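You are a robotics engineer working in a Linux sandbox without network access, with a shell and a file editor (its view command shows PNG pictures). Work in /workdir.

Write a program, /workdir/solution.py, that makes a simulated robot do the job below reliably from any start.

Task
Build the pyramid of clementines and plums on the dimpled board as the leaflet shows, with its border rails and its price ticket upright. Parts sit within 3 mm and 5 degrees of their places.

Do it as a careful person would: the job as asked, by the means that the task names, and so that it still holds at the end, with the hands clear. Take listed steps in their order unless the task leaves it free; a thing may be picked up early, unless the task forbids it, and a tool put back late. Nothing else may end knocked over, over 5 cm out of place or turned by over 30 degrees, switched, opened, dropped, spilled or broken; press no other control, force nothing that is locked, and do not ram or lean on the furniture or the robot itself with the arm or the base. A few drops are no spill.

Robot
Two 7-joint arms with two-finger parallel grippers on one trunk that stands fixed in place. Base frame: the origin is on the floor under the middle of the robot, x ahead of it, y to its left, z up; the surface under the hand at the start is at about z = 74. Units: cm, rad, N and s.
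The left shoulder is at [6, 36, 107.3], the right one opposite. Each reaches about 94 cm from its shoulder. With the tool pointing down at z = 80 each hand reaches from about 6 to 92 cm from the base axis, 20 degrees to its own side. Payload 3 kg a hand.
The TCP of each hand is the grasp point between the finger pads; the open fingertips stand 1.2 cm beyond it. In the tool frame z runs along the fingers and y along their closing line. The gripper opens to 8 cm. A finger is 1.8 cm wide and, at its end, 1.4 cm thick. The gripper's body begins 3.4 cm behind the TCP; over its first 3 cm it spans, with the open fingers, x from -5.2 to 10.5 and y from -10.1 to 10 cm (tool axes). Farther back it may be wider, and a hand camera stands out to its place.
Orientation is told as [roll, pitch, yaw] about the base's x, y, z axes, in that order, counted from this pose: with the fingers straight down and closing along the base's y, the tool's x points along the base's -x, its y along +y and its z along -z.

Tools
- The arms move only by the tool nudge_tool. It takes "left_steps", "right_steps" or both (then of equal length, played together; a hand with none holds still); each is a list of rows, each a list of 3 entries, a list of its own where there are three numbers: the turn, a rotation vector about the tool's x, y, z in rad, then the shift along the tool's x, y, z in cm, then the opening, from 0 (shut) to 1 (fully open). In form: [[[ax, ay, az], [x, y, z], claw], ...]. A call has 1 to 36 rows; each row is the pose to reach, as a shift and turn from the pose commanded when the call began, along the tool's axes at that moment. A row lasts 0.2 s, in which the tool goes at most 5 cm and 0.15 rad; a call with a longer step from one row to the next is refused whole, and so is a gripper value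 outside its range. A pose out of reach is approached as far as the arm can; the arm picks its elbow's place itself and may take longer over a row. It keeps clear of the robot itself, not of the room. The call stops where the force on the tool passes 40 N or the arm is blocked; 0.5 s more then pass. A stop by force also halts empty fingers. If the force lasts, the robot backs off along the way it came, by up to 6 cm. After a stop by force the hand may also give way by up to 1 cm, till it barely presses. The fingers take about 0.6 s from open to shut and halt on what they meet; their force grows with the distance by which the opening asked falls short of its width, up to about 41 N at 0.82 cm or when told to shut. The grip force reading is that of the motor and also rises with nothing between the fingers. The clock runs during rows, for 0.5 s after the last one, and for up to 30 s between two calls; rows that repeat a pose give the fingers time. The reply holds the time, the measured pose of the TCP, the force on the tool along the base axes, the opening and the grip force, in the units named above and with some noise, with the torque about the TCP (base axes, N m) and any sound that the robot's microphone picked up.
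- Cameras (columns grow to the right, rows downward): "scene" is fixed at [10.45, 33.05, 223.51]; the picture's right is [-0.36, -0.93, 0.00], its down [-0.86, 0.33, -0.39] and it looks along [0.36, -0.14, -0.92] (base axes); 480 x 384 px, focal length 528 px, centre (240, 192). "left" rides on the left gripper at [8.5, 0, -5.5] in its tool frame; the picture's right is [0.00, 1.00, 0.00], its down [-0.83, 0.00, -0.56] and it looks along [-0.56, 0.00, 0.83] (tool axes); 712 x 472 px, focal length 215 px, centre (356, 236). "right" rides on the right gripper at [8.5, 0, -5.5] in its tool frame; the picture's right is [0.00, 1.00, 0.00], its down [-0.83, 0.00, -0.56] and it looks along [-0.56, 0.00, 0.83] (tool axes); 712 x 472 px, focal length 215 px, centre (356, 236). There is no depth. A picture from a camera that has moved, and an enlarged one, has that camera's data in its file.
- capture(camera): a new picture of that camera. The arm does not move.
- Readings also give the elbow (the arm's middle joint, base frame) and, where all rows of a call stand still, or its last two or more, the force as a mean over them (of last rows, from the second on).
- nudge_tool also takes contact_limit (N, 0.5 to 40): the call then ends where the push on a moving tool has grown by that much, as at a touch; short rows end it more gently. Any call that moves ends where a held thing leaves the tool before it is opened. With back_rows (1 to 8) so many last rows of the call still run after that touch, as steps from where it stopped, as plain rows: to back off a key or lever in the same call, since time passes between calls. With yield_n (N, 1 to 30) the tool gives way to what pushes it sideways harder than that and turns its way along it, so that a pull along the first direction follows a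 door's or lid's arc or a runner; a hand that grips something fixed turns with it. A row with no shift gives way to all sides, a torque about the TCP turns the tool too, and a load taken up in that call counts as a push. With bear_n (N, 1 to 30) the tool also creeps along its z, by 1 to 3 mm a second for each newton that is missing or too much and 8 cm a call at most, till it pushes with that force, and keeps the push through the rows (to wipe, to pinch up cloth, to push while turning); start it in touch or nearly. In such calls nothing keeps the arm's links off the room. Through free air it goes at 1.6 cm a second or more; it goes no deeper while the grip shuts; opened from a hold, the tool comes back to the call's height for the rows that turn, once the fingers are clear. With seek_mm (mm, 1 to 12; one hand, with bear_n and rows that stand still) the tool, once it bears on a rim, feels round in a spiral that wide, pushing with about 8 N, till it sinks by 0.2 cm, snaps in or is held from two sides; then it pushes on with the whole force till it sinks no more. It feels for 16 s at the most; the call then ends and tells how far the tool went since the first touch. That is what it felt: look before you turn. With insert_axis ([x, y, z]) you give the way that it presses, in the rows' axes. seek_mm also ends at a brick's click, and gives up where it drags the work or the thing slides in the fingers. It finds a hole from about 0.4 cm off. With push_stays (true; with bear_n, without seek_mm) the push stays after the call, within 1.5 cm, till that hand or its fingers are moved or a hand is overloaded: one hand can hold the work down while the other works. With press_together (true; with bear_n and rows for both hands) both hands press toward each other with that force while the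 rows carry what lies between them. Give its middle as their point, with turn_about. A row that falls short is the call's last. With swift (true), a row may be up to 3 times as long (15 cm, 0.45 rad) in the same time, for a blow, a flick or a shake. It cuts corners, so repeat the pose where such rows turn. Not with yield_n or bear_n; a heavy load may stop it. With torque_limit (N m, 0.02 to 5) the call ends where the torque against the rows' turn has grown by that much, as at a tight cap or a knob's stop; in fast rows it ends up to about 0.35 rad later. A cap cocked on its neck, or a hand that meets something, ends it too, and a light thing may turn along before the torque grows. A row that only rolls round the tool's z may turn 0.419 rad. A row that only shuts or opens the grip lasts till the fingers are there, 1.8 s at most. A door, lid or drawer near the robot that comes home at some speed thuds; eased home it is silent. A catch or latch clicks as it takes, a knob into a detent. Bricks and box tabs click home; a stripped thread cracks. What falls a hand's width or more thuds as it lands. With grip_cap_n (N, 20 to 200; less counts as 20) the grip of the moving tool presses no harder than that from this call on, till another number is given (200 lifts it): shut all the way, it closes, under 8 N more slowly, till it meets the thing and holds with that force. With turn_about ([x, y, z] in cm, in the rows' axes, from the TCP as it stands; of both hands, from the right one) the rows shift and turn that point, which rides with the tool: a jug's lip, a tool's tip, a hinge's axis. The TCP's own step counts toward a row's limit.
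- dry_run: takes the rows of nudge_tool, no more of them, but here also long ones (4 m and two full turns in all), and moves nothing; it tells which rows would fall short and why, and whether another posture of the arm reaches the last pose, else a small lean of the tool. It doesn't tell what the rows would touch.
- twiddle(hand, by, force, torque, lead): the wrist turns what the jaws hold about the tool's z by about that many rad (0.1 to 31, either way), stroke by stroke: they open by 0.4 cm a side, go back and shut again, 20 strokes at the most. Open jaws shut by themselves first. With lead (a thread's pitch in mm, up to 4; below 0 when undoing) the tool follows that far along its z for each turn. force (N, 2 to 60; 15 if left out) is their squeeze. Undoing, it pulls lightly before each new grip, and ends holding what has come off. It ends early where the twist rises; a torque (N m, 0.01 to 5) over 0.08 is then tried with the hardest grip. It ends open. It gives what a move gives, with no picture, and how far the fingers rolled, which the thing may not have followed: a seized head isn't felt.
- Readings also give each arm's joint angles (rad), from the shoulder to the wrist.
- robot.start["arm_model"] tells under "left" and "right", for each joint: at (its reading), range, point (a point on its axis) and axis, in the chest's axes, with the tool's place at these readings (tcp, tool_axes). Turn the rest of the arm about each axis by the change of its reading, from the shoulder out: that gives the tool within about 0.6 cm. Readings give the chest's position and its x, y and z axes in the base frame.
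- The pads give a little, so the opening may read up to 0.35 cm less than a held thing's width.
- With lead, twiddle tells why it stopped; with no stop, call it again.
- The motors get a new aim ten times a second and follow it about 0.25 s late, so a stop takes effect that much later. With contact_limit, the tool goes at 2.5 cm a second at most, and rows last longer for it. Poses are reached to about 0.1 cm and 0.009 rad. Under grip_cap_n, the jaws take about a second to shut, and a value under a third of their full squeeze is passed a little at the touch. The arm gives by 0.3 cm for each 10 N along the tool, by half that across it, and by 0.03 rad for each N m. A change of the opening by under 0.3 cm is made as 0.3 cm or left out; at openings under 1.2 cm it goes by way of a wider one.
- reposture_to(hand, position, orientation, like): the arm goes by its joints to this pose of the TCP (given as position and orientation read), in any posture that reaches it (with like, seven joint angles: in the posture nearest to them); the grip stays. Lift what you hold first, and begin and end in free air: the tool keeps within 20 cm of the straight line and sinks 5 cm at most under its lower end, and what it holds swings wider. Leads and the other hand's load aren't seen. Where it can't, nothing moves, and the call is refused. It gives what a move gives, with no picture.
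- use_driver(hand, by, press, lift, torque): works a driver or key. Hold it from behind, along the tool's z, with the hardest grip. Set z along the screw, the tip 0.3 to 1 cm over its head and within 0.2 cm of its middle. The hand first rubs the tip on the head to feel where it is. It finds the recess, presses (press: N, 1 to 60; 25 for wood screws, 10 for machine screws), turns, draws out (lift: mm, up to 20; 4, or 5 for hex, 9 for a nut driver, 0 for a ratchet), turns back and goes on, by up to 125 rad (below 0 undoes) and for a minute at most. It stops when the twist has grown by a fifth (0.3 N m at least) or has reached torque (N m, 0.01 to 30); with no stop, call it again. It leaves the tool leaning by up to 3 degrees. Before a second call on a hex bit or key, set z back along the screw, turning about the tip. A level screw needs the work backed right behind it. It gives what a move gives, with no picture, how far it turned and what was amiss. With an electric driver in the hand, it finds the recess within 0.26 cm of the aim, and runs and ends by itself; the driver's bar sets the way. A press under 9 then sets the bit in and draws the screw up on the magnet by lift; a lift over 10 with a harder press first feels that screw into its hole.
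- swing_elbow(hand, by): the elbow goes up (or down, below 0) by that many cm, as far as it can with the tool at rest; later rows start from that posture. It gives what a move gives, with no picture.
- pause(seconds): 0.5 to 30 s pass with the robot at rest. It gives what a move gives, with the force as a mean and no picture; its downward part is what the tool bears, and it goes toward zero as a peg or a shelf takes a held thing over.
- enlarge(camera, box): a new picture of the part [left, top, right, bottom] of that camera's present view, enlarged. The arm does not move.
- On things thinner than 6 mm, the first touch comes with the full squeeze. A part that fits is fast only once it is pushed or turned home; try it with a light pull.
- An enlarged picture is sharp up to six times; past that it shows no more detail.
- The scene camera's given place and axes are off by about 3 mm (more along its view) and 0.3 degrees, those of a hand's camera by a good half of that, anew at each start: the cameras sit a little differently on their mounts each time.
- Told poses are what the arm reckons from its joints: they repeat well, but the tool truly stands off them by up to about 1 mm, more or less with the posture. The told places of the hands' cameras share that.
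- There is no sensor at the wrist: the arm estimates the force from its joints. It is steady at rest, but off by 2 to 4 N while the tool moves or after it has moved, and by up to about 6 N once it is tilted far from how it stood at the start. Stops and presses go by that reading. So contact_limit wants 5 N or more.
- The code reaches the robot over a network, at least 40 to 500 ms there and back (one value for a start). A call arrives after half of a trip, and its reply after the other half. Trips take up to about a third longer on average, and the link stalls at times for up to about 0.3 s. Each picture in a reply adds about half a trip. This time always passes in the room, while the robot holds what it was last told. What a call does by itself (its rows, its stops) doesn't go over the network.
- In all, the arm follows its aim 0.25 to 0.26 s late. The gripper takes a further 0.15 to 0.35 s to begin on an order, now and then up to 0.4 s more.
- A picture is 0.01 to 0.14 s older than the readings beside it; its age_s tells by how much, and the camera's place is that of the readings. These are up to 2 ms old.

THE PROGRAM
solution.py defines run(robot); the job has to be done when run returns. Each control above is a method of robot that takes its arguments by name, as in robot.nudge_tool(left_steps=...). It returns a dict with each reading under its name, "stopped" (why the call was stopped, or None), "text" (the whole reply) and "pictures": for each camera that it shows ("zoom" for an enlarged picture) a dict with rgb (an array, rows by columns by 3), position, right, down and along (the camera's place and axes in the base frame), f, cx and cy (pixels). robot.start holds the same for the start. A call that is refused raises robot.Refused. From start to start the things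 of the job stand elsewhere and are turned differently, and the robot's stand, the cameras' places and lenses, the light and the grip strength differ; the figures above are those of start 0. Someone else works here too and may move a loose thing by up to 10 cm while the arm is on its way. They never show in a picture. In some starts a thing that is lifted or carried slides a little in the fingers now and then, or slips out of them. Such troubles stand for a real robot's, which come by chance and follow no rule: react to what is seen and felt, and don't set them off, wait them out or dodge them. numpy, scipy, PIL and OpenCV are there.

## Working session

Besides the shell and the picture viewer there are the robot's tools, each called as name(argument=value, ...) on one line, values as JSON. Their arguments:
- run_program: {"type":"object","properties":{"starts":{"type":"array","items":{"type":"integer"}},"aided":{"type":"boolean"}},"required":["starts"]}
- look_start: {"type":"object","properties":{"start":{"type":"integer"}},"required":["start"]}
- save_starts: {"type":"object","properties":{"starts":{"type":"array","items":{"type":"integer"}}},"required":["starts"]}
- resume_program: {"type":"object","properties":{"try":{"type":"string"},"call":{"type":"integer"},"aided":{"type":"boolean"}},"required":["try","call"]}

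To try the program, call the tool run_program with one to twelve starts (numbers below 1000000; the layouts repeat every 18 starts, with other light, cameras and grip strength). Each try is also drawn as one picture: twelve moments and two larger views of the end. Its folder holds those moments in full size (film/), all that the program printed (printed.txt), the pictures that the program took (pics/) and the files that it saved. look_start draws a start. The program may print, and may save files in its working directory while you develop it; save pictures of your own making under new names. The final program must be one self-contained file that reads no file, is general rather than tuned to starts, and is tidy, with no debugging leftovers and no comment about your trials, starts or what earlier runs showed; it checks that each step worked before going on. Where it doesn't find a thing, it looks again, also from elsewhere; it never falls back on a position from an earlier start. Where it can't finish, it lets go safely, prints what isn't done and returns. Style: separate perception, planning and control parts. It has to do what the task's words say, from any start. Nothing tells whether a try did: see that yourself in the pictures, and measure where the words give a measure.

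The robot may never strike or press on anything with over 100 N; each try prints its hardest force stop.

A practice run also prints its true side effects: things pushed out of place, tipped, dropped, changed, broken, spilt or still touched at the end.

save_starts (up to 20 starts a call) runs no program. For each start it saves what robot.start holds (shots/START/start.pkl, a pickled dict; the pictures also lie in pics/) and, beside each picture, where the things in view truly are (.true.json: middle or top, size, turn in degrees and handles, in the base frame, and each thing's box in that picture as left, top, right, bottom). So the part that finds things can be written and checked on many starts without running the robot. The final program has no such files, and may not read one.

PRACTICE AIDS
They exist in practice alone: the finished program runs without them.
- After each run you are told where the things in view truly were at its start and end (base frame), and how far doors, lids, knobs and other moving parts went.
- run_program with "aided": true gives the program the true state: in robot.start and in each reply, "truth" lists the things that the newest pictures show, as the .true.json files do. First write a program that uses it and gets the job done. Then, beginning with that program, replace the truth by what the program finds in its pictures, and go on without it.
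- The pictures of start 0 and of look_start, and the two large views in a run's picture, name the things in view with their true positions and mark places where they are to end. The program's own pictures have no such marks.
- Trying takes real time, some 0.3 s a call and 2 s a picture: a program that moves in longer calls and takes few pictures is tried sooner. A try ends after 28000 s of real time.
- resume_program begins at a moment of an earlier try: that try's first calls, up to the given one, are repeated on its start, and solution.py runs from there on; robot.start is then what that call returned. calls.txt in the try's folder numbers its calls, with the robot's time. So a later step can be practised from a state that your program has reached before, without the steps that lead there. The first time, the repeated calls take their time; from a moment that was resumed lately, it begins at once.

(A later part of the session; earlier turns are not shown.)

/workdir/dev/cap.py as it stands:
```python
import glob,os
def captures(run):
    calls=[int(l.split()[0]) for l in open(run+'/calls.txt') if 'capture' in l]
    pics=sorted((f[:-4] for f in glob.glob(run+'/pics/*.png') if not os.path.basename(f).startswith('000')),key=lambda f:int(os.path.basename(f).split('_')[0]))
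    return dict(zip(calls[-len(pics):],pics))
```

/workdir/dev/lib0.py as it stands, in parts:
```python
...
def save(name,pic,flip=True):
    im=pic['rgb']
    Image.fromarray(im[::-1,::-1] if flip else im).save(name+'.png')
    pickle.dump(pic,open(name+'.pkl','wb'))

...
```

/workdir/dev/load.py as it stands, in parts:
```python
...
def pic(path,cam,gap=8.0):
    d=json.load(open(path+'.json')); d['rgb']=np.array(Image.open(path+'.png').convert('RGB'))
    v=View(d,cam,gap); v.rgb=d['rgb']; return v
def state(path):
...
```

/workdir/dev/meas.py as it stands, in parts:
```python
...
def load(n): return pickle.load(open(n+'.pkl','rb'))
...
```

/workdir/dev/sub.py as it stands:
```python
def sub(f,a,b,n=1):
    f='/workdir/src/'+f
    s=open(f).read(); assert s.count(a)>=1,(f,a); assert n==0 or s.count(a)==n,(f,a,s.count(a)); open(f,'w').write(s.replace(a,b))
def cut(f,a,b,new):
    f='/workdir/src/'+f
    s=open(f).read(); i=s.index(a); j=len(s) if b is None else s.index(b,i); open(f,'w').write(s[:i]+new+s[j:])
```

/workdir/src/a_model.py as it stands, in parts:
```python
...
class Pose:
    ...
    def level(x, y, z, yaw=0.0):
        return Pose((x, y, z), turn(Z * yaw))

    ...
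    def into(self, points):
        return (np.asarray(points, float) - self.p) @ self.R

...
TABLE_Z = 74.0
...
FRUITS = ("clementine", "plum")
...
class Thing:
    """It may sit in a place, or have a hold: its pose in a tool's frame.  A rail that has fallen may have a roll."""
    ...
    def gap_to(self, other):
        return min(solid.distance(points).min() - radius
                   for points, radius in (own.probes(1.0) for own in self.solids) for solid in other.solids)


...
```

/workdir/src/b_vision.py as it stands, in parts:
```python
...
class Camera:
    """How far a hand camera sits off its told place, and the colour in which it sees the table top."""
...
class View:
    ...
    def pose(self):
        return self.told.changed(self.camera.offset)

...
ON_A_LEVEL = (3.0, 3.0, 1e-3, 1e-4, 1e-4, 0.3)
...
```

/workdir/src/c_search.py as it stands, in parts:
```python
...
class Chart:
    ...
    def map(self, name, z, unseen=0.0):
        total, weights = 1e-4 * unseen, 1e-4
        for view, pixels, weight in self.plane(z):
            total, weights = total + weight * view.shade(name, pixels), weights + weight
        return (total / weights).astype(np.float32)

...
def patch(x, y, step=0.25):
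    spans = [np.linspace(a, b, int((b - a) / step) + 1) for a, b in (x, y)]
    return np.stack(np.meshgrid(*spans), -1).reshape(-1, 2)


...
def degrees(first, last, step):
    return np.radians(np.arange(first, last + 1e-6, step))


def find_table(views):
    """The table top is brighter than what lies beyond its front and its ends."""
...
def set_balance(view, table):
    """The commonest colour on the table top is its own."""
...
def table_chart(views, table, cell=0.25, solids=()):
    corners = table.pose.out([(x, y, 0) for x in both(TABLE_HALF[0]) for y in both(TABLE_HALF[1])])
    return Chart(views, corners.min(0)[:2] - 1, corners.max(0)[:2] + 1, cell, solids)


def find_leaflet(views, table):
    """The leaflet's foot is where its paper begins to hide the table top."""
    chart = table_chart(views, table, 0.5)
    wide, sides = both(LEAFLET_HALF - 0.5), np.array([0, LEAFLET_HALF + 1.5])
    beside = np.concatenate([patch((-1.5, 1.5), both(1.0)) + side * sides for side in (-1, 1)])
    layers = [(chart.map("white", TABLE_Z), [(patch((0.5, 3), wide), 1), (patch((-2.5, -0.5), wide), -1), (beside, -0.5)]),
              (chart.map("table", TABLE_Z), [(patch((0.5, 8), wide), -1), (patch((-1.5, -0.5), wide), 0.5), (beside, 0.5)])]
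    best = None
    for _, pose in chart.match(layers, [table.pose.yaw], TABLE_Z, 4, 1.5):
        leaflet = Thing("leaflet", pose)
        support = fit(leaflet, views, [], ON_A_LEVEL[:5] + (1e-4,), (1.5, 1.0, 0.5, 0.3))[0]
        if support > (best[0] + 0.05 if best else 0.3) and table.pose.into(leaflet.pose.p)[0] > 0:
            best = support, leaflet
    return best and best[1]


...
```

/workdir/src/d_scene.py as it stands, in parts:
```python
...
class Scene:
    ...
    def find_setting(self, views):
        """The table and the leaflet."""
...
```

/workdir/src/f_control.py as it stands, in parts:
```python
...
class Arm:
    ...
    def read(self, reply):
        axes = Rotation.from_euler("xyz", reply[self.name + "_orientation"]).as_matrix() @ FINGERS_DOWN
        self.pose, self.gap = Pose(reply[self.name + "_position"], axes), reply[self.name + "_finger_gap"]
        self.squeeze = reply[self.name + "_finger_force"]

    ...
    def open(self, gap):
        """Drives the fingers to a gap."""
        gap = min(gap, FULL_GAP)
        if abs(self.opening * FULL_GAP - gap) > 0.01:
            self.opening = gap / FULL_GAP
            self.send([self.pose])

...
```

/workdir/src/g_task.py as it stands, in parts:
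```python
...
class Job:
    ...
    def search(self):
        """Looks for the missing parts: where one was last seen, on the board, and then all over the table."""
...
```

View /tmp/a.png

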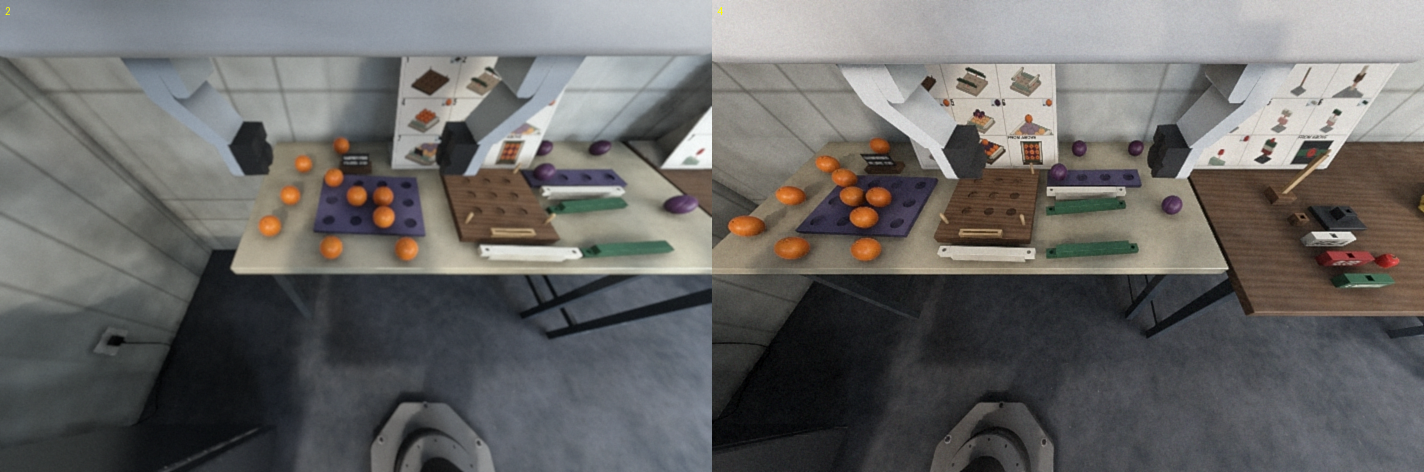

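View /tmp/b.png

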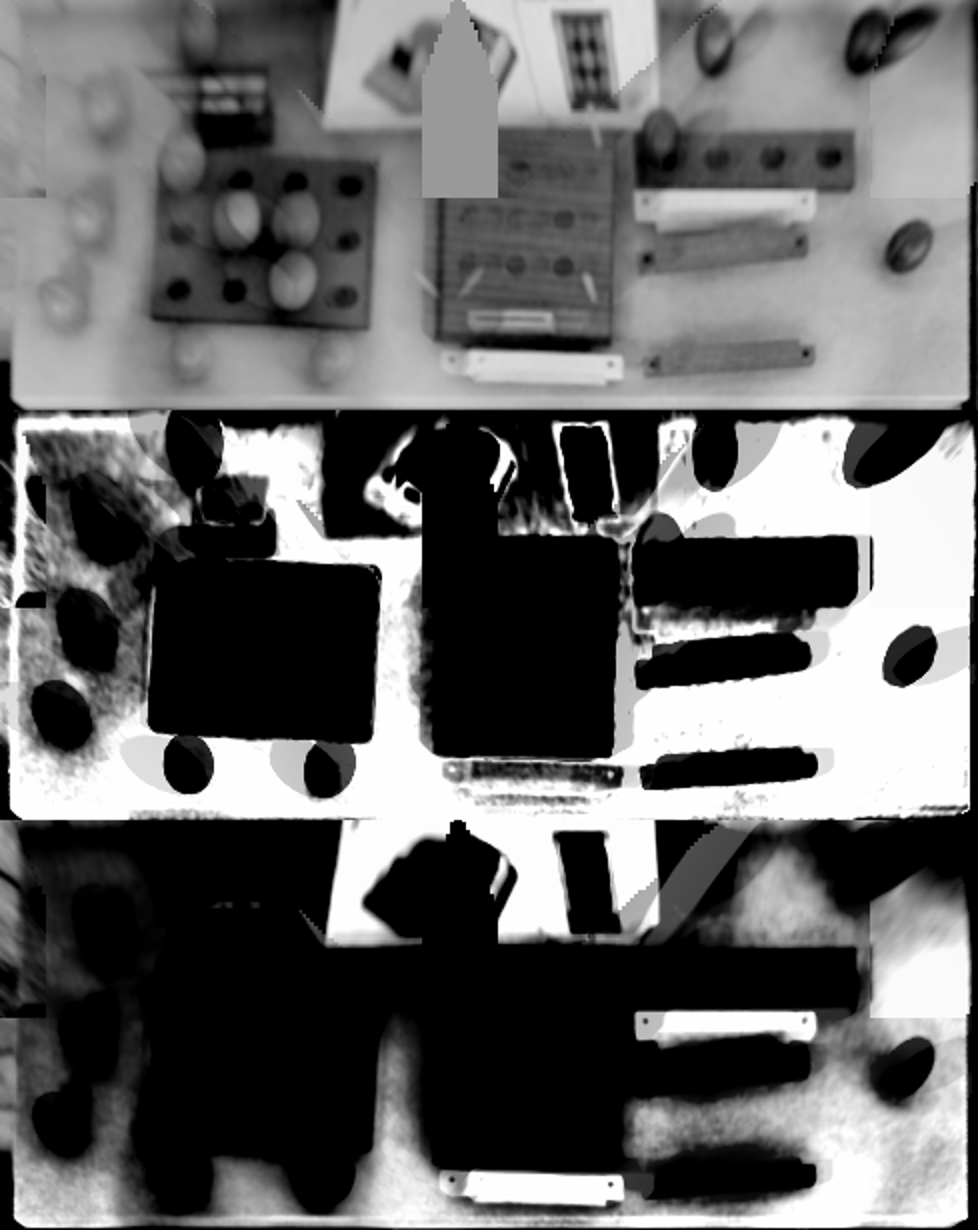

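```bash
cd /workdir && for f in runs/*/log.txt; do l=$(grep -h "survey" $f | head -1); [ -n "$l" ] && echo "$f $l"; done | sed 's/runs\///; s/\/log.txt//' | awk '{print}' | cut -c1-140
```

```text
012_start2 [23 54] survey [59.82 10.98 74.  ] [69.24 11.07 74.  ] [54.68  8.05 74.  ] -91.69 missing 0
015_start0 [23 53] survey [69.74  5.79 74.  ] [79.14  6.07 74.  ] [63.59  8.1  74.  ] -92.42 missing 0
015_start12 [23 55] survey [59.86 10.82 74.  ] [69.29 10.94 74.  ] [52.93 10.47 74.  ] -92.38 missing 0
015_start17 [22 51] survey [49.73  0.74 74.  ] [59.14  0.99 74.  ] [39.09 -0.64 74.  ] -177.77 missing 1
015_start3 [23 55] survey [69.79  5.83 74.  ] [79.17  5.87 74.  ] [60.75  5.32 74.  ] 86.47 missing 0
015_start5 [23 61] survey [74.98 -3.83 74.  ] [84.35 -4.02 74.  ] [70.86 -8.2  74.  ] -91.37 missing 0
015_start9 [23 52] survey [59.86 10.77 74.  ] [69.37 10.73 74.  ] [55.08  7.81 74.  ] -94.43 missing 0
019_start0 [25 60] survey [69.75  6.01 74.  ] [79.14  6.05 74.  ] [63.6   8.09 74.  ] -92.45 missing 0
019_start3 [25 61] survey [69.8   5.89 74.  ] [79.2   5.86 74.  ] [60.74  5.33 74.  ] 86.47 missing 0
024_start19 [25 72] survey [69.83 15.86 74.  ] [78.42 28.36 74.  ] [60.69 15.53 74.  ] 1.04 missing 1
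024_start20 [25 66] survey [59.82 10.97 74.  ] [69.24 10.88 74.  ] [54.57  7.94 74.  ] -91.9 missing 0
024_start22 [25 67] survey [69.92  6.13 74.  ] [79.29  6.06 74.  ] [63.07  8.06 74.  ] -96.91 missing 0
024_start24 [25 63] survey [59.98 11.15 74.  ] [69.83 11.03 74.  ] [53.48  9.99 74.  ] -74.99 missing 0
024_start25 [25 66] survey [54.81  1.13 74.  ] [64.18  1.04 74.  ] [48.18 -2.57 74.  ] -94.5 missing 0
024_start26 [25 73] survey [64.81 -3.94 74.  ] [74.75 -0.83 74.  ] [55.28 -5.27 74.  ] 92.77 missing 0
024_start28 [31 83] survey [59.89  5.93 74.  ] [69.23  6.17 74.  ] [54.34  8.06 74.  ] -89.38 missing 0
024_start29 [24 69] survey [59.9   0.78 74.  ] [69.24  1.02 74.  ] [55.77  1.96 74.  ] -92.92 missing 0
026_start27 [25 67] survey [59.91 11.07 74.  ] [69.32 11.12 74.  ] [54.94  8.04 74.  ] -94.42 missing 0
026_start31 [25 62] survey [59.92 10.78 74.  ] [69.3  11.02 74.  ] [51.64 12.26 74.  ] -85.5 missing 0
026_start32 [24 63] survey [59.84 10.96 74.  ] [69.3 10.9 74. ] [46.97  8.54 74.  ] 87.97 missing 0
026_start33 [24 65] survey [54.83 11.19 74.  ] [64.26 11.08 74.  ] [46.08  9.41 74.  ] 93.28 missing 0
026_start34 [24 60] survey [64.75  1.02 74.  ] [74.12  0.98 74.  ] [60.65  1.11 74.  ] -90.04 missing 0
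026_start37 [25 68] survey [69.79 15.98 74.  ] [78.21 20.96 74.  ] [60.75 15.42 74.  ] 1.21 missing 1
026_start38 [25 59] survey [59.89 10.88 74.  ] [69.31 11.13 74.  ] [54.56  8.28 74.  ] -91.87 missing 0
```

```bash
cd /workdir && cat > /tmp/t3.py <<'E'
exec(open('/workdir/dev/load.py').read())
s,c=state('/workdir/runs/026_start34/state_042.pkl')
d=pickle.load(open('/workdir/runs/026_start34/state_042.pkl','rb'))
for t in s.things:
    if t.kind not in FRUITS: print(t.kind,t.pose.p,np.degrees(t.pose.yaw).round())
for v in d['vac']:
    t=Thing('white rail',Pose(*v)); print('vac',t.pose.p, sorted([(round(t.gap_to(o),2),o.kind) for o in s.things])[:3])
E
python3 /tmp/t3.py; for r in 37 38 31 32 33 27; do echo "== $r"; grep -E "lean|seated|lowered|!|lost|failed|no route|held.*(ticket)?" runs/026_start$r/log.txt | grep -vE "held (0.9|1.0|0.8)" | cut -c1-150 | head -30; done
```

```text
leaflet [74.12  0.98 74.  ] -0.0
board [60.64  1.07 73.99] -90.0
green rail [51.24  1.09 76.19] -90.0
green rail [ 51.91 -32.6   74.  ] 91.0
white rail [ 62.46 -28.61  74.  ] 90.0
white rail [43.25 -2.99 74.  ] 87.0
ticket [74.17 32.16 74.6 ] 85.0
holder [74.17 32.16 74.  ] 85.0
vac [ 57.02 -28.75  74.  ] [(np.float64(1.55), 'green rail'), (np.float64(2.02), 'white rail'), (np.float64(5.4), 'plum')]
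== 37
[33 99]  seize green rail [ 57.8  -10.22  76.8 ] yaw -94 lean [ 0. -0.] gap 3.2 hold [-1.5  0.   2.8] cost 1.30
[42 121]  put [0.  9.4 2.2] [61.95 24.89 78.67] yaw -178 lean [0. 0.] gap 2.7 hold [-1.5   0.    2.45] cost 0.37
[49 136]   seated [ 0.02 -0.01  0.07] 0.29
[52 139]  seize green rail [ 51.89 -19.66  76.8 ] yaw 83 lean [0. 0.] gap 4.0 hold [-1.5  0.   2.8] cost 1.13
[58 157] lost green rail [ 52.05 -18.16  74.  ]
[58 157]  seize green rail [ 57.24 -26.51  76.8 ] yaw 83 lean [0. 0.] gap 4.0 hold [-3.5  0.   2.8] cost 1.72
[64 170]  put [ 0.  -9.4  2.2] [57.43  5.95 79.03] yaw 1 lean [0. 0.] gap 2.7 hold [-3.5  0.   2.8] cost 0.82
[71 184]   seated [-0.   -0.03 -0.01] 0.12
[74 188]  seize white rail [ 62.75 -15.22  76.45] yaw 86 lean [ 0. -0.] gap 3.2 hold [-1.5   0.    2.45] cost 1.38
[80 201]  put [-9.4  0.   2.2] [51.4  13.75 78.65] yaw 91 lean [0. 0.] gap 2.7 hold [-1.5   0.    2.45] cost 0.21
[87 216]   seated [-0.03  0.01  0.01] 0.28
[90 219]  seize white rail [ 67.71 -14.23  76.8 ] yaw 88 lean [ 0. 12.] gap 4.0 hold [-0.89  0.    3.05] cost 3.52
[97 234]  put [9.4 0.  2.2] [70.15 14.11 79.01] yaw 91 lean [-0. 12.] gap 2.7 hold [-0.89  0.    3.05] cost 1.77
[101 241]  put [9.4 0.  2.2] [70.14 14.12 79.06] yaw 90 lean [-0. 12.] gap 2.7 hold [-0.85 -0.04  3.06] cost 1.66
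[106 250]   seated [-0.14  0.03 -0.01] 0.29
[109 253]  seize clementine [58.52 34.17 77.93] yaw -45 lean [0. 0.] gap 7.2 hold [0.  0.  0.5] cost 0.29
[118 278]  put [-5.6   0.    4.31] [55.15 15.25 78.98] yaw -13 lean [0. 0.] gap 5.6 hold [0.  0.  0.5] cost 0.37
[127 292]  seize clementine [48.46 34.44 77.05] yaw -14 lean [0. 0.] gap 7.2 hold [0.  0.  0.5] cost 0.00
[134 306]  put [0.   5.6  4.31] [60.53 21.04 78.89] yaw -73 lean [0. 0.] gap 5.6 hold [0.  0.  0.5] cost 0.42
[142 319]  seize clementine [58.2  40.9  77.77] yaw -45 lean [0. 0.] gap 7.2 hold [0.  0.  0.5] cost 0.26
[149 332]  put [ 0.   -5.6   4.31] [60.81  9.83 78.94] yaw -73 lean [0. 0.] gap 5.6 hold [0.  0.  0.5] cost 0.36
[157 346]  seize clementine [64.85 41.06 77.75] yaw -75 lean [0. 0.] gap 7.2 hold [0.  0.  0.5] cost 0.00
[164 360]  put [5.6  0.   4.31] [66.2  15.54 78.93] yaw -13 lean [0. 0.] gap 5.6 hold [0.  0.  0.5] cost 0.43
[173 375]  seize clementine [64.78 47.84 77.77] yaw -45 lean [0. 0.] gap 7.2 hold [0.  0.  0.5] cost 0.27
[180 390]  put [-5.6   5.6   4.31] [54.91 20.88 80.7 ] yaw -43 lean [0. 0.] gap 5.6 hold [0.  0.  0.5] cost 1.93
[188 404]  seize clementine [64.5  54.55 77.79] yaw -45 lean [0. 0.] gap 7.2 hold [0.  0.  0.5] cost 0.00
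[195 419]  put [-5.6  -5.6   4.31] [55.29  9.79 79.79] yaw -43 lean [-11. -12.] gap 5.6 hold [0.  0.  0.5] cost 1.93
[204 437]  seize clementine [48.98 57.71 76.83] yaw -45 lean [0. 0.] gap 7.2 hold [0.  0.  0.5] cost 0.23
[212 454]  put [0.   0.   4.31] [60.64 15.46 78.92] yaw -43 lean [0. 0.] gap 5.6 hold [0.  0.  0.5] cost 0.11
[220 470]  seize clementine [85.61 58.8  76.99] yaw 45 lean [17. 17.] gap 7.2 hold [0.  0.  0.5] cost 1.28
== 38
[25 59]  seize green rail [ 46.22 -37.09  76.8 ] yaw 8 lean [ 0. -0.] gap 4.0 hold [-1.5  0.   2.8] cost 1.39
[28 73] lost green rail [ 47.71 -36.88  74.  ]
[28 73]  seize green rail [ 38.77 -10.32  76.8 ] yaw 90 lean [ 0. -0.] gap 2.7 hold [5.5 0.  2.8] cost 3.76
[33 84]  seize green rail [ 38.79 -17.45  76.8 ] yaw 90 lean [ 0. -0.] gap 2.7 hold [-1.5  0.   2.8] cost 2.91
[39 94]  put [ 0.  -9.4  2.2] [45.11  7.09 79.  ] yaw 88 lean [0. 0.] gap 2.7 hold [-1.5  0.   2.8] cost 0.46
[46 107]   seated [-0.    0.05 -0.03] 0.21
[49 110]  seize green rail [45.23 10.09 79.  ] yaw -91 lean [0. 0.] gap 4.0 hold [-1.5  0.   2.8] cost 1.99
[61 136]  seize green rail [ 57.24 -39.91  76.45] yaw 8 lean [ 0. -0.] gap 4.0 hold [5.5  0.   2.45] cost 4.29
[69 158]  put [0.  9.4 2.2] [61.06 13.33 78.66] yaw 88 lean [0. 0.] gap 2.7 hold [5.5  0.   2.45] cost 0.75
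[77 175]   seated [-0.08  0.01  0.01] 0.48
[80 177]  seize white rail [ 43.07 -17.01  76.45] yaw 86 lean [-0.  0.] gap 4.0 hold [-1.5   0.    2.45] cost 0.49
[87 190]  put [9.4 0.  2.2] [49.61 -1.08 78.63] yaw -1 lean [0. 0.] gap 2.7 hold [-1.5   0.    2.45] cost 0.39
[93 203]   seated [0.01 0.02 0.01] 0.2
[96 206]  seize white rail [ 50.46 -23.5   76.45] yaw 83 lean [0. 0.] gap 4.0 hold [-1.5   0.    2.45] cost 0.48
[104 220]  put [-9.4  0.   2.2] [50.26 17.7  78.66] yaw -2 lean [0. 0.] gap 2.7 hold [-1.5   0.    2.45] cost 0.38
[111 234]   seated [-0.01 -0.04  0.06] 0.27
[114 237]  seize clementine [39.96 28.13 77.15] yaw 0 lean [0. 0.] gap 7.2 hold [0.  0.  0.5] cost 0.00
[122 259]  put [ 0.   -5.6   4.31] [45.82  8.43 78.89] yaw -1 lean [0. 0.] gap 5.6 hold [0.  0.  0.5] cost 0.10
[130 270]  seize clementine [55.87 29.75 77.65] yaw -45 lean [0. 0.] gap 7.2 hold [0.  0.  0.5] cost 0.29
[137 283]  put [5.6  0.   4.31] [51.33  2.46 78.86] yaw -76 lean [0. 0.] gap 5.6 hold [0.  0.  0.5] cost 0.37
[146 296]  seize clementine [48.95 36.34 77.77] yaw -45 lean [0. 0.] gap 7.2 hold [0.  0.  0.5] cost 0.27
[153 310]  put [-5.6   0.    4.31] [51.67 13.63 78.91] yaw -76 lean [0. 0.] gap 5.6 hold [0.  0.  0.5] cost 0.37
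[162 322]  seize clementine [55.54 36.51 77.75] yaw -75 lean [0. 0.] gap 7.2 hold [0.  0.  0.5] cost 0.00
[169 335]  put [0.   5.6  4.31] [57.1   7.82 78.9 ] yaw -16 lean [0. 0.] gap 5.6 hold [0.  0.  0.5] cost 0.42
[178 348]  seize clementine [62.22 43.56 77.68] yaw -14 lean [0. 0.] gap 7.2 hold [0.  0.  0.5] cost 0.00
[185 363]  put [ 5.6  -5.6   4.31] [45.81  2.7  79.75] yaw -46 lean [-12. -11.] gap 5.6 hold [0.  0.  0.5] cost 1.97
[193 378]  seize clementine [55.34 50.01 77.77] yaw -45 lean [0. 0.] gap 7.2 hold [0.  0.  0.5] cost 0.23
[201 395]  put [-5.6  -5.6   4.31] [46.05 13.81 80.65] yaw -46 lean [0. 0.] gap 5.6 hold [0.  0.  0.5] cost 1.93
[209 409]  seize clementine [39.58 53.03 76.82] yaw -45 lean [0. 0.] gap 7.2 hold [0.  0.  0.5] cost 0.00
[216 423]  put [0.   0.   4.31] [51.53  8.04 78.87] yaw -46 lean [0. 0.] gap 5.6 hold [0.  0.  0.5] cost 0.11
== 31
[25 62]  seize green rail [ 40.91 -17.13  76.8 ] yaw 93 lean [ 0. -0.] gap 3.2 hold [-1.5  0.   2.8] cost 1.40
[31 82]  put [ 0.  -9.4  2.2] [42.39 10.03 79.  ] yaw 94 lean [0. 0.] gap 2.7 hold [-1.5  0.   2.8] cost 0.45
[35 89]  put [ 0.  -9.4  2.2] [42.33 10.1  79.14] yaw 94 lean [-0.  0.] gap 2.7 hold [-1.42 -0.07  2.93] cost 0.02
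[40 98]   seated [-0.01  0.05  0.09] 0.16
[43 101]  seize green rail [ 46.26 -19.83  76.8 ] yaw 95 lean [0. 0.] gap 4.0 hold [-1.5  0.   2.8] cost 0.77
[50 115]  put [0.  9.4 2.2] [61.17 11.51 79.03] yaw 94 lean [0. 0.] gap 2.7 hold [-1.5  0.   2.8] cost 0.47
[57 130]   seated [ 0.    0.01 -0.01] 0.15
[60 133]  seize white rail [ 52.77 -21.81  76.8 ] yaw 90 lean [0. 0.] gap 2.7 hold [-1.5  0.   2.8] cost 1.34
[66 148]  put [-9.4  0.   2.2] [49.39 21.47 78.98] yaw 4 lean [0. 0.] gap 2.7 hold [-1.5  0.   2.8] cost 0.38
[69 155]  put [-9.4  0.   2.2] [49.39 21.49 79.03] yaw 4 lean [0. 0.] gap 2.7 hold [-1.58  0.01  2.84] cost 0.00
[74 164]   seated [-0.07  0.06  0.02] 0.41
[77 168]  seize white rail [ 57.51 -19.47  76.8 ] yaw 90 lean [ 0. -0.] gap 4.0 hold [-1.5  0.   2.8] cost 0.80
[84 184]  put [9.4 0.  2.2] [50.95  2.79 79.02] yaw 4 lean [0. 0.] gap 2.7 hold [-1.5  0.   2.8] cost 0.38
[90 197]   seated [-0.02  0.06  0.1 ] 0.37
[93 200]  seize clementine [38.53 28.36 76.94] yaw 0 lean [0. 0.] gap 7.2 hold [0.  0.  0.5] cost 0.28
[101 221]  put [ 0.   -5.6   4.31] [46.1  11.86 78.89] yaw 4 lean [0. 0.] gap 5.6 hold [0.  0.  0.5] cost 0.31
[109 233]  seize clementine [53.93 30.66 77.63] yaw 0 lean [0. 0.] gap 7.2 hold [0.  0.  0.5] cost 0.21
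[117 247]  put [-5.6   0.    4.31] [51.18 17.74 78.89] yaw -70 lean [0. 0.] gap 5.6 hold [0.  0.  0.5] cost 0.45
[125 260]  seize clementine [39.33 39.63 76.98] yaw -75 lean [0. 0.] gap 7.2 hold [0.  0.  0.5] cost 0.46
[132 274]  put [5.6  0.   4.31] [51.98  6.51 78.89] yaw -70 lean [0. 0.] gap 5.6 hold [0.  0.  0.5] cost 0.31
[140 288]  seize clementine [60.65 51.16 77.58] yaw -75 lean [0. 0.] gap 7.2 hold [0.  0.  0.5] cost 0.21
[148 306]  put [0.   5.6  4.31] [57.19 12.55 78.89] yaw -10 lean [0. 0.] gap 5.6 hold [0.  0.  0.5] cost 0.43
[156 320]  seize clementine [37.63 49.21 76.96] yaw -14 lean [0. 0.] gap 7.2 hold [0.  0.  0.5] cost 0.21
[163 336]  put [-5.6  -5.6   4.31] [45.73 17.27 79.74] yaw 49 lean [-12.  10.] gap 5.6 hold [0.  0.  0.5] cost 2.03
[171 350]  seize clementine [47.   51.02 77.68] yaw 45 lean [0. 0.] gap 7.2 hold [0.  0.  0.5] cost 0.23
[179 366]  put [ 5.6  -5.6   4.31] [46.53  6.24 79.77] yaw -40 lean [-10. -12.] gap 5.6 hold [0.  0.  0.5] cost 2.08
[182 374]  put [ 5.6  -5.6   4.31] [46.31  6.36 80.82] yaw -40 lean [0. 0.] gap 5.6 hold [-0.23 -0.05  0.61] cost 2.13
[189 385]  seize clementine [77.54 47.62 76.93] yaw 0 lean [0. 0.] gap 7.2 hold [0.  0.  0.5] cost 0.29
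[197 405]  put [0.   0.   4.31] [51.61 12.14 78.87] yaw -40 lean [0. 0.] gap 5.6 hold [0.  0.  0.5] cost 0.40
[206 424]  seize clementine [53.89 63.27 76.77] yaw 59 lean [0. 0.] gap 7.2 hold [0.  0.  0.5] cost 0.41
== 32
[24 63]  seize green rail [ 42.62 -16.96  76.45] yaw 93 lean [ 0. -0.] gap 3.2 hold [-1.5   0.    2.45] cost 0.76
[30 82]  put [0.  9.4 2.2] [37.52  7.37 78.65] yaw 87 lean [0. 0.] gap 2.7 hold [-1.5   0.    2.45] cost 0.21
[37 96]   seated [ 0.03  0.01 -0.08] 0.28
[40 99]  seize green rail [ 47.71 -20.11  76.8 ] yaw 87 lean [ 0. -0.] gap 2.7 hold [-1.5  0.   2.8] cost 1.86
[46 113]  put [ 0.  -9.4  2.2] [56.33  6.65 79.01] yaw 87 lean [0. 0.] gap 2.7 hold [-1.5  0.   2.8] cost 0.45
[52 126]   seated [0.06 0.04 0.01] 0.12
[55 129]  seize white rail [ 52.25 -19.59  76.45] yaw 89 lean [ 0. -0.] gap 4.0 hold [-1.5   0.    2.45] cost 0.49
[62 142]  put [-9.4  0.   2.2] [48.12 -0.84 78.62] yaw 177 lean [0. 0.] gap 2.7 hold [-1.5   0.    2.45] cost 0.38
[65 148]  put [-9.4  0.   2.2] [48.19 -0.75 78.68] yaw 177 lean [-0. -0.] gap 2.7 hold [-1.54  0.12  2.52] cost 0.00
[70 158]   seated [-0.02 -0.   -0.02] 0.27
[73 161]  seize white rail [ 58.26 -21.63  76.45] yaw 87 lean [ 0. -0.] gap 4.0 hold [-1.5   0.    2.45] cost 0.57
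[80 176]  put [9.4 0.  2.2] [45.85 18.03 78.62] yaw -2 lean [0. 0.] gap 2.7 hold [-1.5   0.    2.45] cost 0.39
[87 192]   seated [ 0.03  0.02 -0.03] 0.16
[90 195]  seize clementine [52.55 22.17 76.89] yaw -90 lean [0. 0.] gap 7.2 hold [0.  0.  0.5] cost 0.39
[99 219]  put [0.   5.6  4.31] [41.29  8.73 78.91] yaw -17 lean [0. 0.] gap 5.6 hold [0.  0.  0.5] cost 0.45
[107 233]  seize clementine [41.54 27.8  77.02] yaw -14 lean [0. 0.] gap 7.2 hold [0.  0.  0.5] cost 0.00
[115 248]  put [-5.6   0.    4.31] [46.76  3.09 78.87] yaw -76 lean [0. 0.] gap 5.6 hold [0.  0.  0.5] cost 0.43
[124 262]  seize clementine [47.03 37.64 77.67] yaw -75 lean [0. 0.] gap 7.2 hold [0.  0.  0.5] cost 0.00
[130 276]  put [5.6  0.   4.31] [47.13 14.27 78.91] yaw -76 lean [0. 0.] gap 5.6 hold [0.  0.  0.5] cost 0.10
[139 291]  seize clementine [53.68 44.5  77.69] yaw -45 lean [0. 0.] gap 7.2 hold [0.  0.  0.5] cost 0.27
[146 306]  put [ 0.   -5.6   4.31] [52.53  8.47 78.88] yaw -16 lean [0. 0.] gap 5.6 hold [0.  0.  0.5] cost 0.36
[154 321]  seize clementine [46.9  44.55 77.74] yaw -14 lean [0. 0.] gap 7.2 hold [0.  0.  0.5] cost 0.00
[161 336]  put [-5.6   5.6   4.31] [41.27  3.39 79.76] yaw -46 lean [-12. -11.] gap 5.6 hold [0.  0.  0.5] cost 1.97
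[170 353]  seize clementine [60.64 44.4  77.56] yaw -45 lean [0. 0.] gap 7.2 hold [0.  0.  0.5] cost 0.23
[178 370]  put [5.6  5.6  4.31] [41.52 14.45 80.67] yaw -46 lean [0. 0.] gap 5.6 hold [0.  0.  0.5] cost 1.93
[181 377]   held 0.57 [-0.03 -0.    0.1 ] [-0. -0. -0.]
[186 386]  seize clementine [40.76 60.83 76.82] yaw -45 lean [0. 0.] gap 7.2 hold [0.  0.  0.5] cost 0.00
[193 403]  put [0.   0.   4.31] [46.92  8.67 78.91] yaw -46 lean [0. 0.] gap 5.6 hold [0.  0.  0.5] cost 0.11
[203 422]  seize clementine [54.39 62.67 76.95] yaw -45 lean [0. 0.] gap 7.2 hold [0.  0.  0.5] cost 0.17
[212 442]  put [-5.6  -5.6   4.31] [52.33  2.91 80.71] yaw -46 lean [0. 0.] gap 5.6 hold [0.  0.  0.5] cost 1.93
== 33
[24 65]  seize green rail [ 34.4  -17.45  76.45] yaw 70 lean [-0. -0.] gap 4.0 hold [-1.5   0.    2.45] cost 0.68
[30 86]  put [0.  9.4 2.2] [36.78  7.38 78.65] yaw 93 lean [0. 0.] gap 2.7 hold [-1.5   0.    2.45] cost 0.25
[37 101]   seated [-0.04 -0.    0.03] 0.32
[40 105]  seize green rail [36.6  10.41 78.71] yaw -86 lean [0. 0.] gap 4.0 hold [-1.5   0.    2.45] cost 0.76
[51 133]  seize green rail [ 42.01 -19.36  76.8 ] yaw 90 lean [ 0. -0.] gap 3.2 hold [-1.5  0.   2.8] cost 1.92
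[58 154]  put [ 0.  -9.4  2.2] [53.33  8.42 79.04] yaw 93 lean [0. 0.] gap 2.7 hold [-1.5  0.   2.8] cost 0.66
[64 168]   seated [ 0.04 -0.01  0.11] 0.31
[67 173]  seize white rail [ 52.41 -19.33  76.8 ] yaw 90 lean [ 0. -0.] gap 4.0 hold [-1.5  0.   2.8] cost 0.99
[74 188]  put [9.4 0.  2.2] [41.68 18.64 78.98] yaw 3 lean [0. 0.] gap 2.7 hold [-1.5  0.   2.8] cost 0.38
[78 197]  put [9.4 0.  2.2] [41.86 18.61 79.02] yaw 3 lean [-0. -0.] gap 2.7 hold [-1.32  0.05  2.8 ] cost 0.00
[83 207]   seated [0.03 0.02 0.06] 0.29
[86 211]  seize white rail [ 46.66 -23.58  76.45] yaw 85 lean [0. 0.] gap 4.0 hold [-1.5   0.    2.45] cost 0.47
[93 228]  put [-9.4  0.   2.2] [42.88 -0.12 78.65] yaw 3 lean [0. 0.] gap 2.7 hold [-1.5   0.    2.45] cost 0.37
[99 242]   seated [0.04 0.01 0.08] 0.22
[102 246]  seize clementine [43.64 28.73 77.75] yaw -45 lean [0. 0.] gap 7.2 hold [0.  0.  0.5] cost 0.29
[109 266]  put [0.   5.6  4.31] [38.11  8.99 78.94] yaw -11 lean [0. 0.] gap 5.6 hold [0.  0.  0.5] cost 0.37
[118 282]  seize clementine [43.56 35.58 77.8 ] yaw -14 lean [0. 0.] gap 7.2 hold [0.  0.  0.5] cost 0.21
[125 297]  put [5.6  0.   4.31] [43.46 14.85 78.94] yaw -71 lean [0. 0.] gap 5.6 hold [0.  0.  0.5] cost 0.42
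[133 311]  seize clementine [33.83 41.08 76.76] yaw -45 lean [-17.  17.] gap 7.2 hold [0.  0.  0.5] cost 1.22
[142 329]  put [-5.6   0.    4.31] [44.27  3.64 78.97] yaw -71 lean [0. 0.] gap 5.6 hold [0.  0.  0.5] cost 0.37
[150 345]  seize clementine [50.23 42.37 77.74] yaw -45 lean [0. 0.] gap 7.2 hold [0.  0.  0.5] cost 0.25
[158 363]  put [ 0.   -5.6   4.31] [49.4   9.6  78.95] yaw -11 lean [0. 0.] gap 5.6 hold [0.  0.  0.5] cost 0.37
[167 380]  seize clementine [57.09 42.36 77.87] yaw -14 lean [0. 0.] gap 7.2 hold [0.  0.  0.5] cost 0.21
[175 396]  put [5.6  5.6  4.31] [38.02 14.31 79.8 ] yaw 48 lean [-12.  11.] gap 5.6 hold [0.  0.  0.5] cost 2.03
[184 414]  seize clementine [31.19 52.89 77.07] yaw 45 lean [-8. -8.] gap 7.2 hold [0.  0.  0.5] cost 0.66
[193 434]  put [-5.6   5.6   4.31] [38.7   3.42 79.85] yaw -41 lean [-11. -12.] gap 5.6 hold [0.  0.  0.5] cost 2.08
[201 452]  seize clementine [72.79 48.81 77.32] yaw 0 lean [0. 0.] gap 7.2 hold [0.  0.  0.5] cost 0.53
[210 476]  put [0.   0.   4.31] [43.81  9.24 78.92] yaw -41 lean [0. 0.] gap 5.6 hold [0.  0.  0.5] cost 0.40
[219 496]  seize clementine [60.43 58.13 76.93] yaw -45 lean [0. 0.] gap 7.2 hold [0.  0.  0.5] cost 0.21
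[227 516]  put [ 5.6  -5.6   4.31] [48.96 15.1  80.21] yaw -41 lean [11. 12.] gap 5.6 hold [0.  0.  0.5] cost 2.05
== 27
[25 67]  seize green rail [ 41.54 -21.78  76.8 ] yaw 99 lean [ 0. -0.] gap 4.0 hold [-1.5  0.   2.8] cost 1.20
[32 91]  put [ 0.  -9.4  2.2] [45.45  7.26 79.  ] yaw 85 lean [0. 0.] gap 2.7 hold [-1.5  0.   2.8] cost 0.68
[38 105]   seated [-0.02  0.01  0.09] 0.3
[41 109]  seize green rail [45.69 10.27 79.01] yaw -94 lean [0. 0.] gap 4.0 hold [-1.5  0.   2.8] cost 2.00
[52 138]  seize green rail [ 47.98 -21.28  76.8 ] yaw 89 lean [ 0. -0.] gap 2.7 hold [-1.5  0.   2.8] cost 2.03
[58 157]  put [0.  9.4 2.2] [60.94  6.08 78.99] yaw 86 lean [0. 0.] gap 2.7 hold [-1.5  0.   2.8] cost 0.34
[64 171]   seated [ 0.03 -0.01  0.03] 0.1
[67 175]  seize white rail [ 52.82 -18.34  76.8 ] yaw 86 lean [ 0. -0.] gap 2.7 hold [-1.5  0.   2.8] cost 1.70
[73 190]  put [9.4 0.  2.2] [52.28 -1.35 79.01] yaw 175 lean [0. 0.] gap 2.7 hold [-1.5  0.   2.8] cost 0.39
[79 204]   seated [ 0.07 -0.03  0.03] 0.24
[82 209]  seize white rail [ 57.4  -19.49  76.45] yaw 89 lean [0. 0.] gap 4.0 hold [-1.5   0.    2.45] cost 0.48
[88 223]  put [-9.4  0.   2.2] [53.73 17.38 78.66] yaw 175 lean [0. 0.] gap 2.7 hold [-1.5   0.    2.45] cost 0.38
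[92 231]  put [-9.4  0.   2.2] [53.72 17.32 78.76] yaw 175 lean [-1.  0.] gap 2.7 hold [-1.48 -0.05  2.56] cost 0.00
[94 233]  put [-9.4  0.   2.2] [53.71 17.31 78.83] yaw 175 lean [-1.  0.] gap 2.7 hold [-1.45 -0.06  2.65] cost 0.00
[99 243]   seated [0.07 0.03 0.02] 0.07
[102 247]  seize clementine [39.2  25.76 76.97] yaw 0 lean [0. 0.] gap 7.2 hold [0.  0.  0.5] cost 0.10
[110 272]  put [ 0.   -5.6   4.31] [45.92  8.55 78.93] yaw -4 lean [0. 0.] gap 5.6 hold [0.  0.  0.5] cost 0.31
[118 285]  seize clementine [48.6  28.79 77.69] yaw -45 lean [0. 0.] gap 7.2 hold [0.  0.  0.5] cost 0.29
[126 301]  put [5.6  0.   4.31] [51.28  2.58 78.86] yaw -78 lean [0. 0.] gap 5.6 hold [0.  0.  0.5] cost 0.37
[135 316]  seize clementine [48.2  35.56 77.68] yaw -45 lean [0. 0.] gap 7.2 hold [0.  0.  0.5] cost 0.27
[143 333]  put [-5.6   0.    4.31] [51.93 13.71 78.84] yaw -78 lean [0. 0.] gap 5.6 hold [0.  0.  0.5] cost 0.37
[152 348]  seize clementine [54.88 36.   77.66] yaw -75 lean [0. 0.] gap 7.2 hold [0.  0.  0.5] cost 0.21
[158 361]  put [0.   5.6  4.31] [57.24  7.75 78.83] yaw -18 lean [0. 0.] gap 5.6 hold [0.  0.  0.5] cost 0.42
[167 377]  seize clementine [39.18 43.45 76.95] yaw -14 lean [0. 0.] gap 7.2 hold [0.  0.  0.5] cost 0.30
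[175 395]  put [ 5.6  -5.6   4.31] [45.76  2.98 79.73] yaw -48 lean [-12. -11.] gap 5.6 hold [0.  0.  0.5] cost 1.97
[179 403]  put [ 5.6  -5.6   4.31] [45.49  3.03 80.57] yaw -48 lean [0. 0.] gap 5.6 hold [-0.15  0.06  0.95] cost 1.80
[186 415]  seize clementine [47.43 49.03 77.32] yaw -29 lean [0. 0.] gap 7.2 hold [0.  0.  0.5] cost 0.24
[194 434]  put [-5.6  -5.6   4.31] [46.5  14.03 79.73] yaw 41 lean [-11.  12.] gap 5.6 hold [0.  0.  0.5] cost 2.05
[203 451]  seize clementine [54.19 49.62 77.67] yaw 45 lean [0. 0.] gap 7.2 hold [0.  0.  0.5] cost 0.23
[210 467]  put [0.   0.   4.31] [51.63  8.12 78.86] yaw 41 lean [0. 0.] gap 5.6 hold [0.  0.  0.5] cost 0.32
```

```bash
cd /workdir && cat > dev/digest.sh <<'E'
#!/bin/bash
# anomalies only
for r in "$@"; do echo "== $r"; grep -E "^\[[0-9 ]+\] +(lean|lowered|!|lost|grip failed|no route|pull [^ ]|find board)|^(Not|The)|setbacks [2-9]" /workdir/runs/$r/log.txt | grep -vE "pull \[-?0\. +-?0\. |find board (0.9|1.0|0.8)" | cut -c1-120 | head -${N:-14}; done
E
chmod +x dev/digest.sh; dev/digest.sh 026_start37 026_start38 026_start31 026_start32 026_start33 026_start27
```

```text
== 026_start37
[58 157] lost green rail [ 52.05 -18.16  74.  ]
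[361 792]   lean 1.35
The pyramid is built.
== 026_start38
[28 73] lost green rail [ 47.71 -36.88  74.  ]
[49 110] pull [-3.3  -0.01 -0.  ]
[360 728]   lean 0.28
The pyramid is built.
== 026_start31
[347 730]   lean 0.46
The pyramid is built.
== 026_start32
[351 768]   lean 0.71
The pyramid is built.
== 026_start33
[40 105] pull [-2.4 -0.  -0. ]
[361 831]    ! left changed by as much as was asked; the commanded pose now lies [] off [ 0.07 -0.05  0.33] F [-0.1, -1.
[394 897]   lean 0.0
The pyramid is built.
== 026_start27
[41 109] pull [-3.6  0.  -0. ]
[383 862]   lean 0.51
The pyramid is built.
```

```bash
cd /workdir && cat > /tmp/e.py <<'E'
exec(open('/workdir/dev/sub.py').read())
sub('c_search.py','''    """The leaflet's foot is where its paper begins to hide the table top."""''','''    """The leaflet stands on the far half of the table.  Its foot is where its paper begins to hide the table top."""''')
sub('c_search.py','''(patch((-1.5, -0.5), wide), 0.5), (beside, 0.5)])]
''','''(patch((-1.5, -0.5), wide), 0.5), (beside, 0.5)]),
              (chart.x < table.pose.p[0] + 3, [(np.zeros((1, 2)), -9)])]
''')
sub('c_search.py','''TABLE_Z, 4, 1.5):
        leaflet''','''TABLE_Z, 6, 1.5):
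        leaflet''')
sub('c_search.py',''' else 0.3) and table.pose.into(leaflet.pose.p)[0] > 0:''',''' else 0.3):''')
E
python3 /tmp/e.py; cat > dev/t_set.py <<'E'
exec(open('/workdir/dev/load.py').read())
import sys,re,os; sys.path.insert(0,'/workdir/dev')
from cap import captures
from multiprocessing import Pool
def one(run):
    log=open(run+'/log.txt').read() if os.path.exists(run+'/log.txt') else ''
    m=re.search(r'survey \[(.*?)\] \[(.*?)\]',log)
    if not m and 'were not found' not in log: return
    C=captures(run); cams={'left':Camera(),'right':Camera()}
    V=[pic(p,cams['left' if 'left' in p else 'right']) for n,p in sorted(C.items())[:2]]
    global fit
    sup=[]; _fit=fit
    def f(t,*a,**k):
        r=_fit(t,*a,**k); sup.append(round(r[0],2)); return r
    fit=f
    s=Scene(); ok=s.find_setting(V); fit=_fit
    ref=[np.array(x.split(),float) for x in m.groups()] if m else [np.zeros(3)]*2
    return os.path.basename(run),ok,ok and (s.table.pose.p-ref[0])[:2],ok and (s.leaflet.pose.p-ref[1])[:2],sup
for r in Pool(4).map(one,sorted(glob.glob('/workdir/runs/'+(sys.argv[1] if len(sys.argv)>1 else '0')+'*'))):
    if r: print(*r)
E
nproc; time python3 dev/t_set.py
```

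```text
2
012_start2 True [-0.08 -0.08] [ 0.11 -0.1 ] [0.91, 0.53, 0.65, 0.48, 0.74, 0.46, 0.5]
015_start0 True [-0.53  0.11] [-0.24 -0.31] [0.59, 0.99, 0.99, 0.42, 0.39, 0.62, 0.44]
015_start12 True [-0.04  0.11] [-0.08 -0.02] [0.9, 0.98, 0.53, 0.51, 0.46, 0.49, 0.52]
015_start17 True [-0.11 -0.01] [-0.11  0.03] [0.92, 0.9, 0.53, 0.43, 0.36, 0.56, 0.47]
015_start3 True [-0.19  0.25] [ 0.02 -0.06] [0.76, 0.95, 0.44, 0.95, 0.58, 0.38, 0.14]
015_start5 True [-0.34  0.76] [-0.01  0.04] [0.95, 0.4, 0.95, 0.45, 0.4, 0.5, 0.62]
015_start9 True [-0.05 -0.14] [-0.1   0.46] [0.89, 0.54, 0.47, 0.5, 0.97, 0.47, 0.49]
019_start0 True [-0.54 -0.11] [-0.23 -0.28] [0.58, 0.99, 0.99, 0.43, 0.4, 0.43, 0.61]
019_start3 True [-0.2   0.19] [-0.01 -0.05] [0.76, 0.95, 0.44, 0.95, 0.58, 0.38, 0.14]
024_start19 True [-0.29  0.04] [-0.25  1.62] [0.85, 0.35, 0.42, 0.36, 0.36, 0.41, 0.34]
024_start20 True [-0.17  0.22] [-0.1   0.26] [0.93, 0.78, 0.53, 0.49, 0.78, 0.48, 0.45]
024_start22 True [-0.27  0.16] [-0.01 -0.3 ] [0.96, 0.69, 0.73, 0.56, 0.36, 0.36, 0.39]
024_start24 True [-0.11  0.07] [-0.17  0.04] [0.99, 0.89, 0.48, 0.44, 0.35, 0.47, 0.89]
024_start25 True [-0.01  0.07] [-0.31  0.03] [0.96, 0.81, 0.6, 0.4, 0.4, 0.47, 0.45]
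024_start26 True [-0.11  0.3 ] [0.03 0.08] [0.98, 0.89, 0.56, 0.89, 0.45, 0.4, 0.44]
024_start28 True [-0.16 -0.45] [-0.06  0.1 ] [0.92, 0.41, 0.45, 0.37, 0.8, 0.46, 0.42]
024_start29 True [0.06 0.07] [ 0.1  -0.17] [0.99, 0.99, 0.43, 0.99, 0.37, 0.4, 0.44]
026_start23 True [74.34 -3.81] [83.78 -3.99] [0.96, 0.96, 0.36, 0.96, 0.39, 0.39, 0.44]
026_start27 True [-0.17  0.08] [0.15 0.17] [0.71, 0.73, 0.47, 0.45, 0.48, 0.67, 0.46]
026_start31 True [-0.24  0.39] [-0.39  0.05] [0.9, 0.86, 0.56, 0.81, 0.47, 0.45, 0.42]
026_start32 True [0.07 0.19] [0.08 0.36] [0.99, 0.99, 0.48, 0.99, 0.51, 0.49, 0.49]
026_start33 True [-0.12 -0.05] [-0.47  0.  ] [0.94, 0.97, 0.44, 0.45, 0.98, 0.5, 0.53]
026_start34 True [-0.28  0.4 ] [-0.53  0.31] [0.97, 0.89, 0.22, 0.24, 0.26, 0.24, 0.24]
026_start37 True [-0.21  0.02] [-0.14  0.28] [0.96, 0.54, 0.9, 0.56, 0.54, 0.56, 0.9]
026_start38 True [-0.27 -0.13] [-0.49  0.13] [0.6, 0.8, 0.38, 0.58, 0.68, 0.34, 0.41]
real	0m5.982s
user	0m10.313s
sys	0m0.305s
```

```bash
cd /workdir && cat > /tmp/t2.py <<'E'
exec(open('/workdir/dev/load.py').read())
import sys; sys.path.insert(0,'/workdir/dev')
from cap import captures
C=captures('/workdir/runs/024_start19')
cams={'left':Camera(),'right':Camera()}
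V=[pic(p,cams['left' if 'left' in p else 'right']) for n,p in sorted(C.items())[:4]]
t=find_table(V[:2])
for v in V[:2]: set_balance(v,t)
ch=table_chart(V[:2],t,0.25)
im=np.concatenate([ch.map('white',TABLE_Z),ch.map('table',TABLE_Z)],0)
a=Image.fromarray((im[::-1,::-1]*255).astype(np.uint8)).convert('RGB')
W=Image.new('RGB',(1424,472*2+410))
for i,v in enumerate(V): W.paste(Image.fromarray(v.rgb[::-1,::-1]),(712*(i%2),472*(i//2)))
W.paste(a,(0,944)); W.resize((1068,1015)).save('/tmp/b.png')
for vs in (V[:2],V):
  print([ (y,round(fit(l:=Thing('leaflet',Pose.level(78.3,y,74,t.pose.yaw)),vs,[],ON_A_LEVEL[:5] + (1e-4,), (1.5, 1.0, 0.5, 0.3))[0],2)) for y in np.arange(15,32,1.5).tolist()])
E
python3 /tmp/t2.py
```

```text
[(15.0, 0.27), (16.5, 0.26), (18.0, 0.27), (19.5, 0.59), (21.0, 0.8), (22.5, 0.8), (24.0, 0.34), (25.5, 0.36), (27.0, 0.35), (28.5, 0.32), (30.0, 0.45), (31.5, 0.41)]
[(15.0, 0.29), (16.5, 0.3), (18.0, 0.33), (19.5, 0.58), (21.0, 0.74), (22.5, 0.59), (24.0, 0.34), (25.5, 0.33), (27.0, 0.32), (28.5, 0.35), (30.0, 0.38), (31.5, 0.4)]
```

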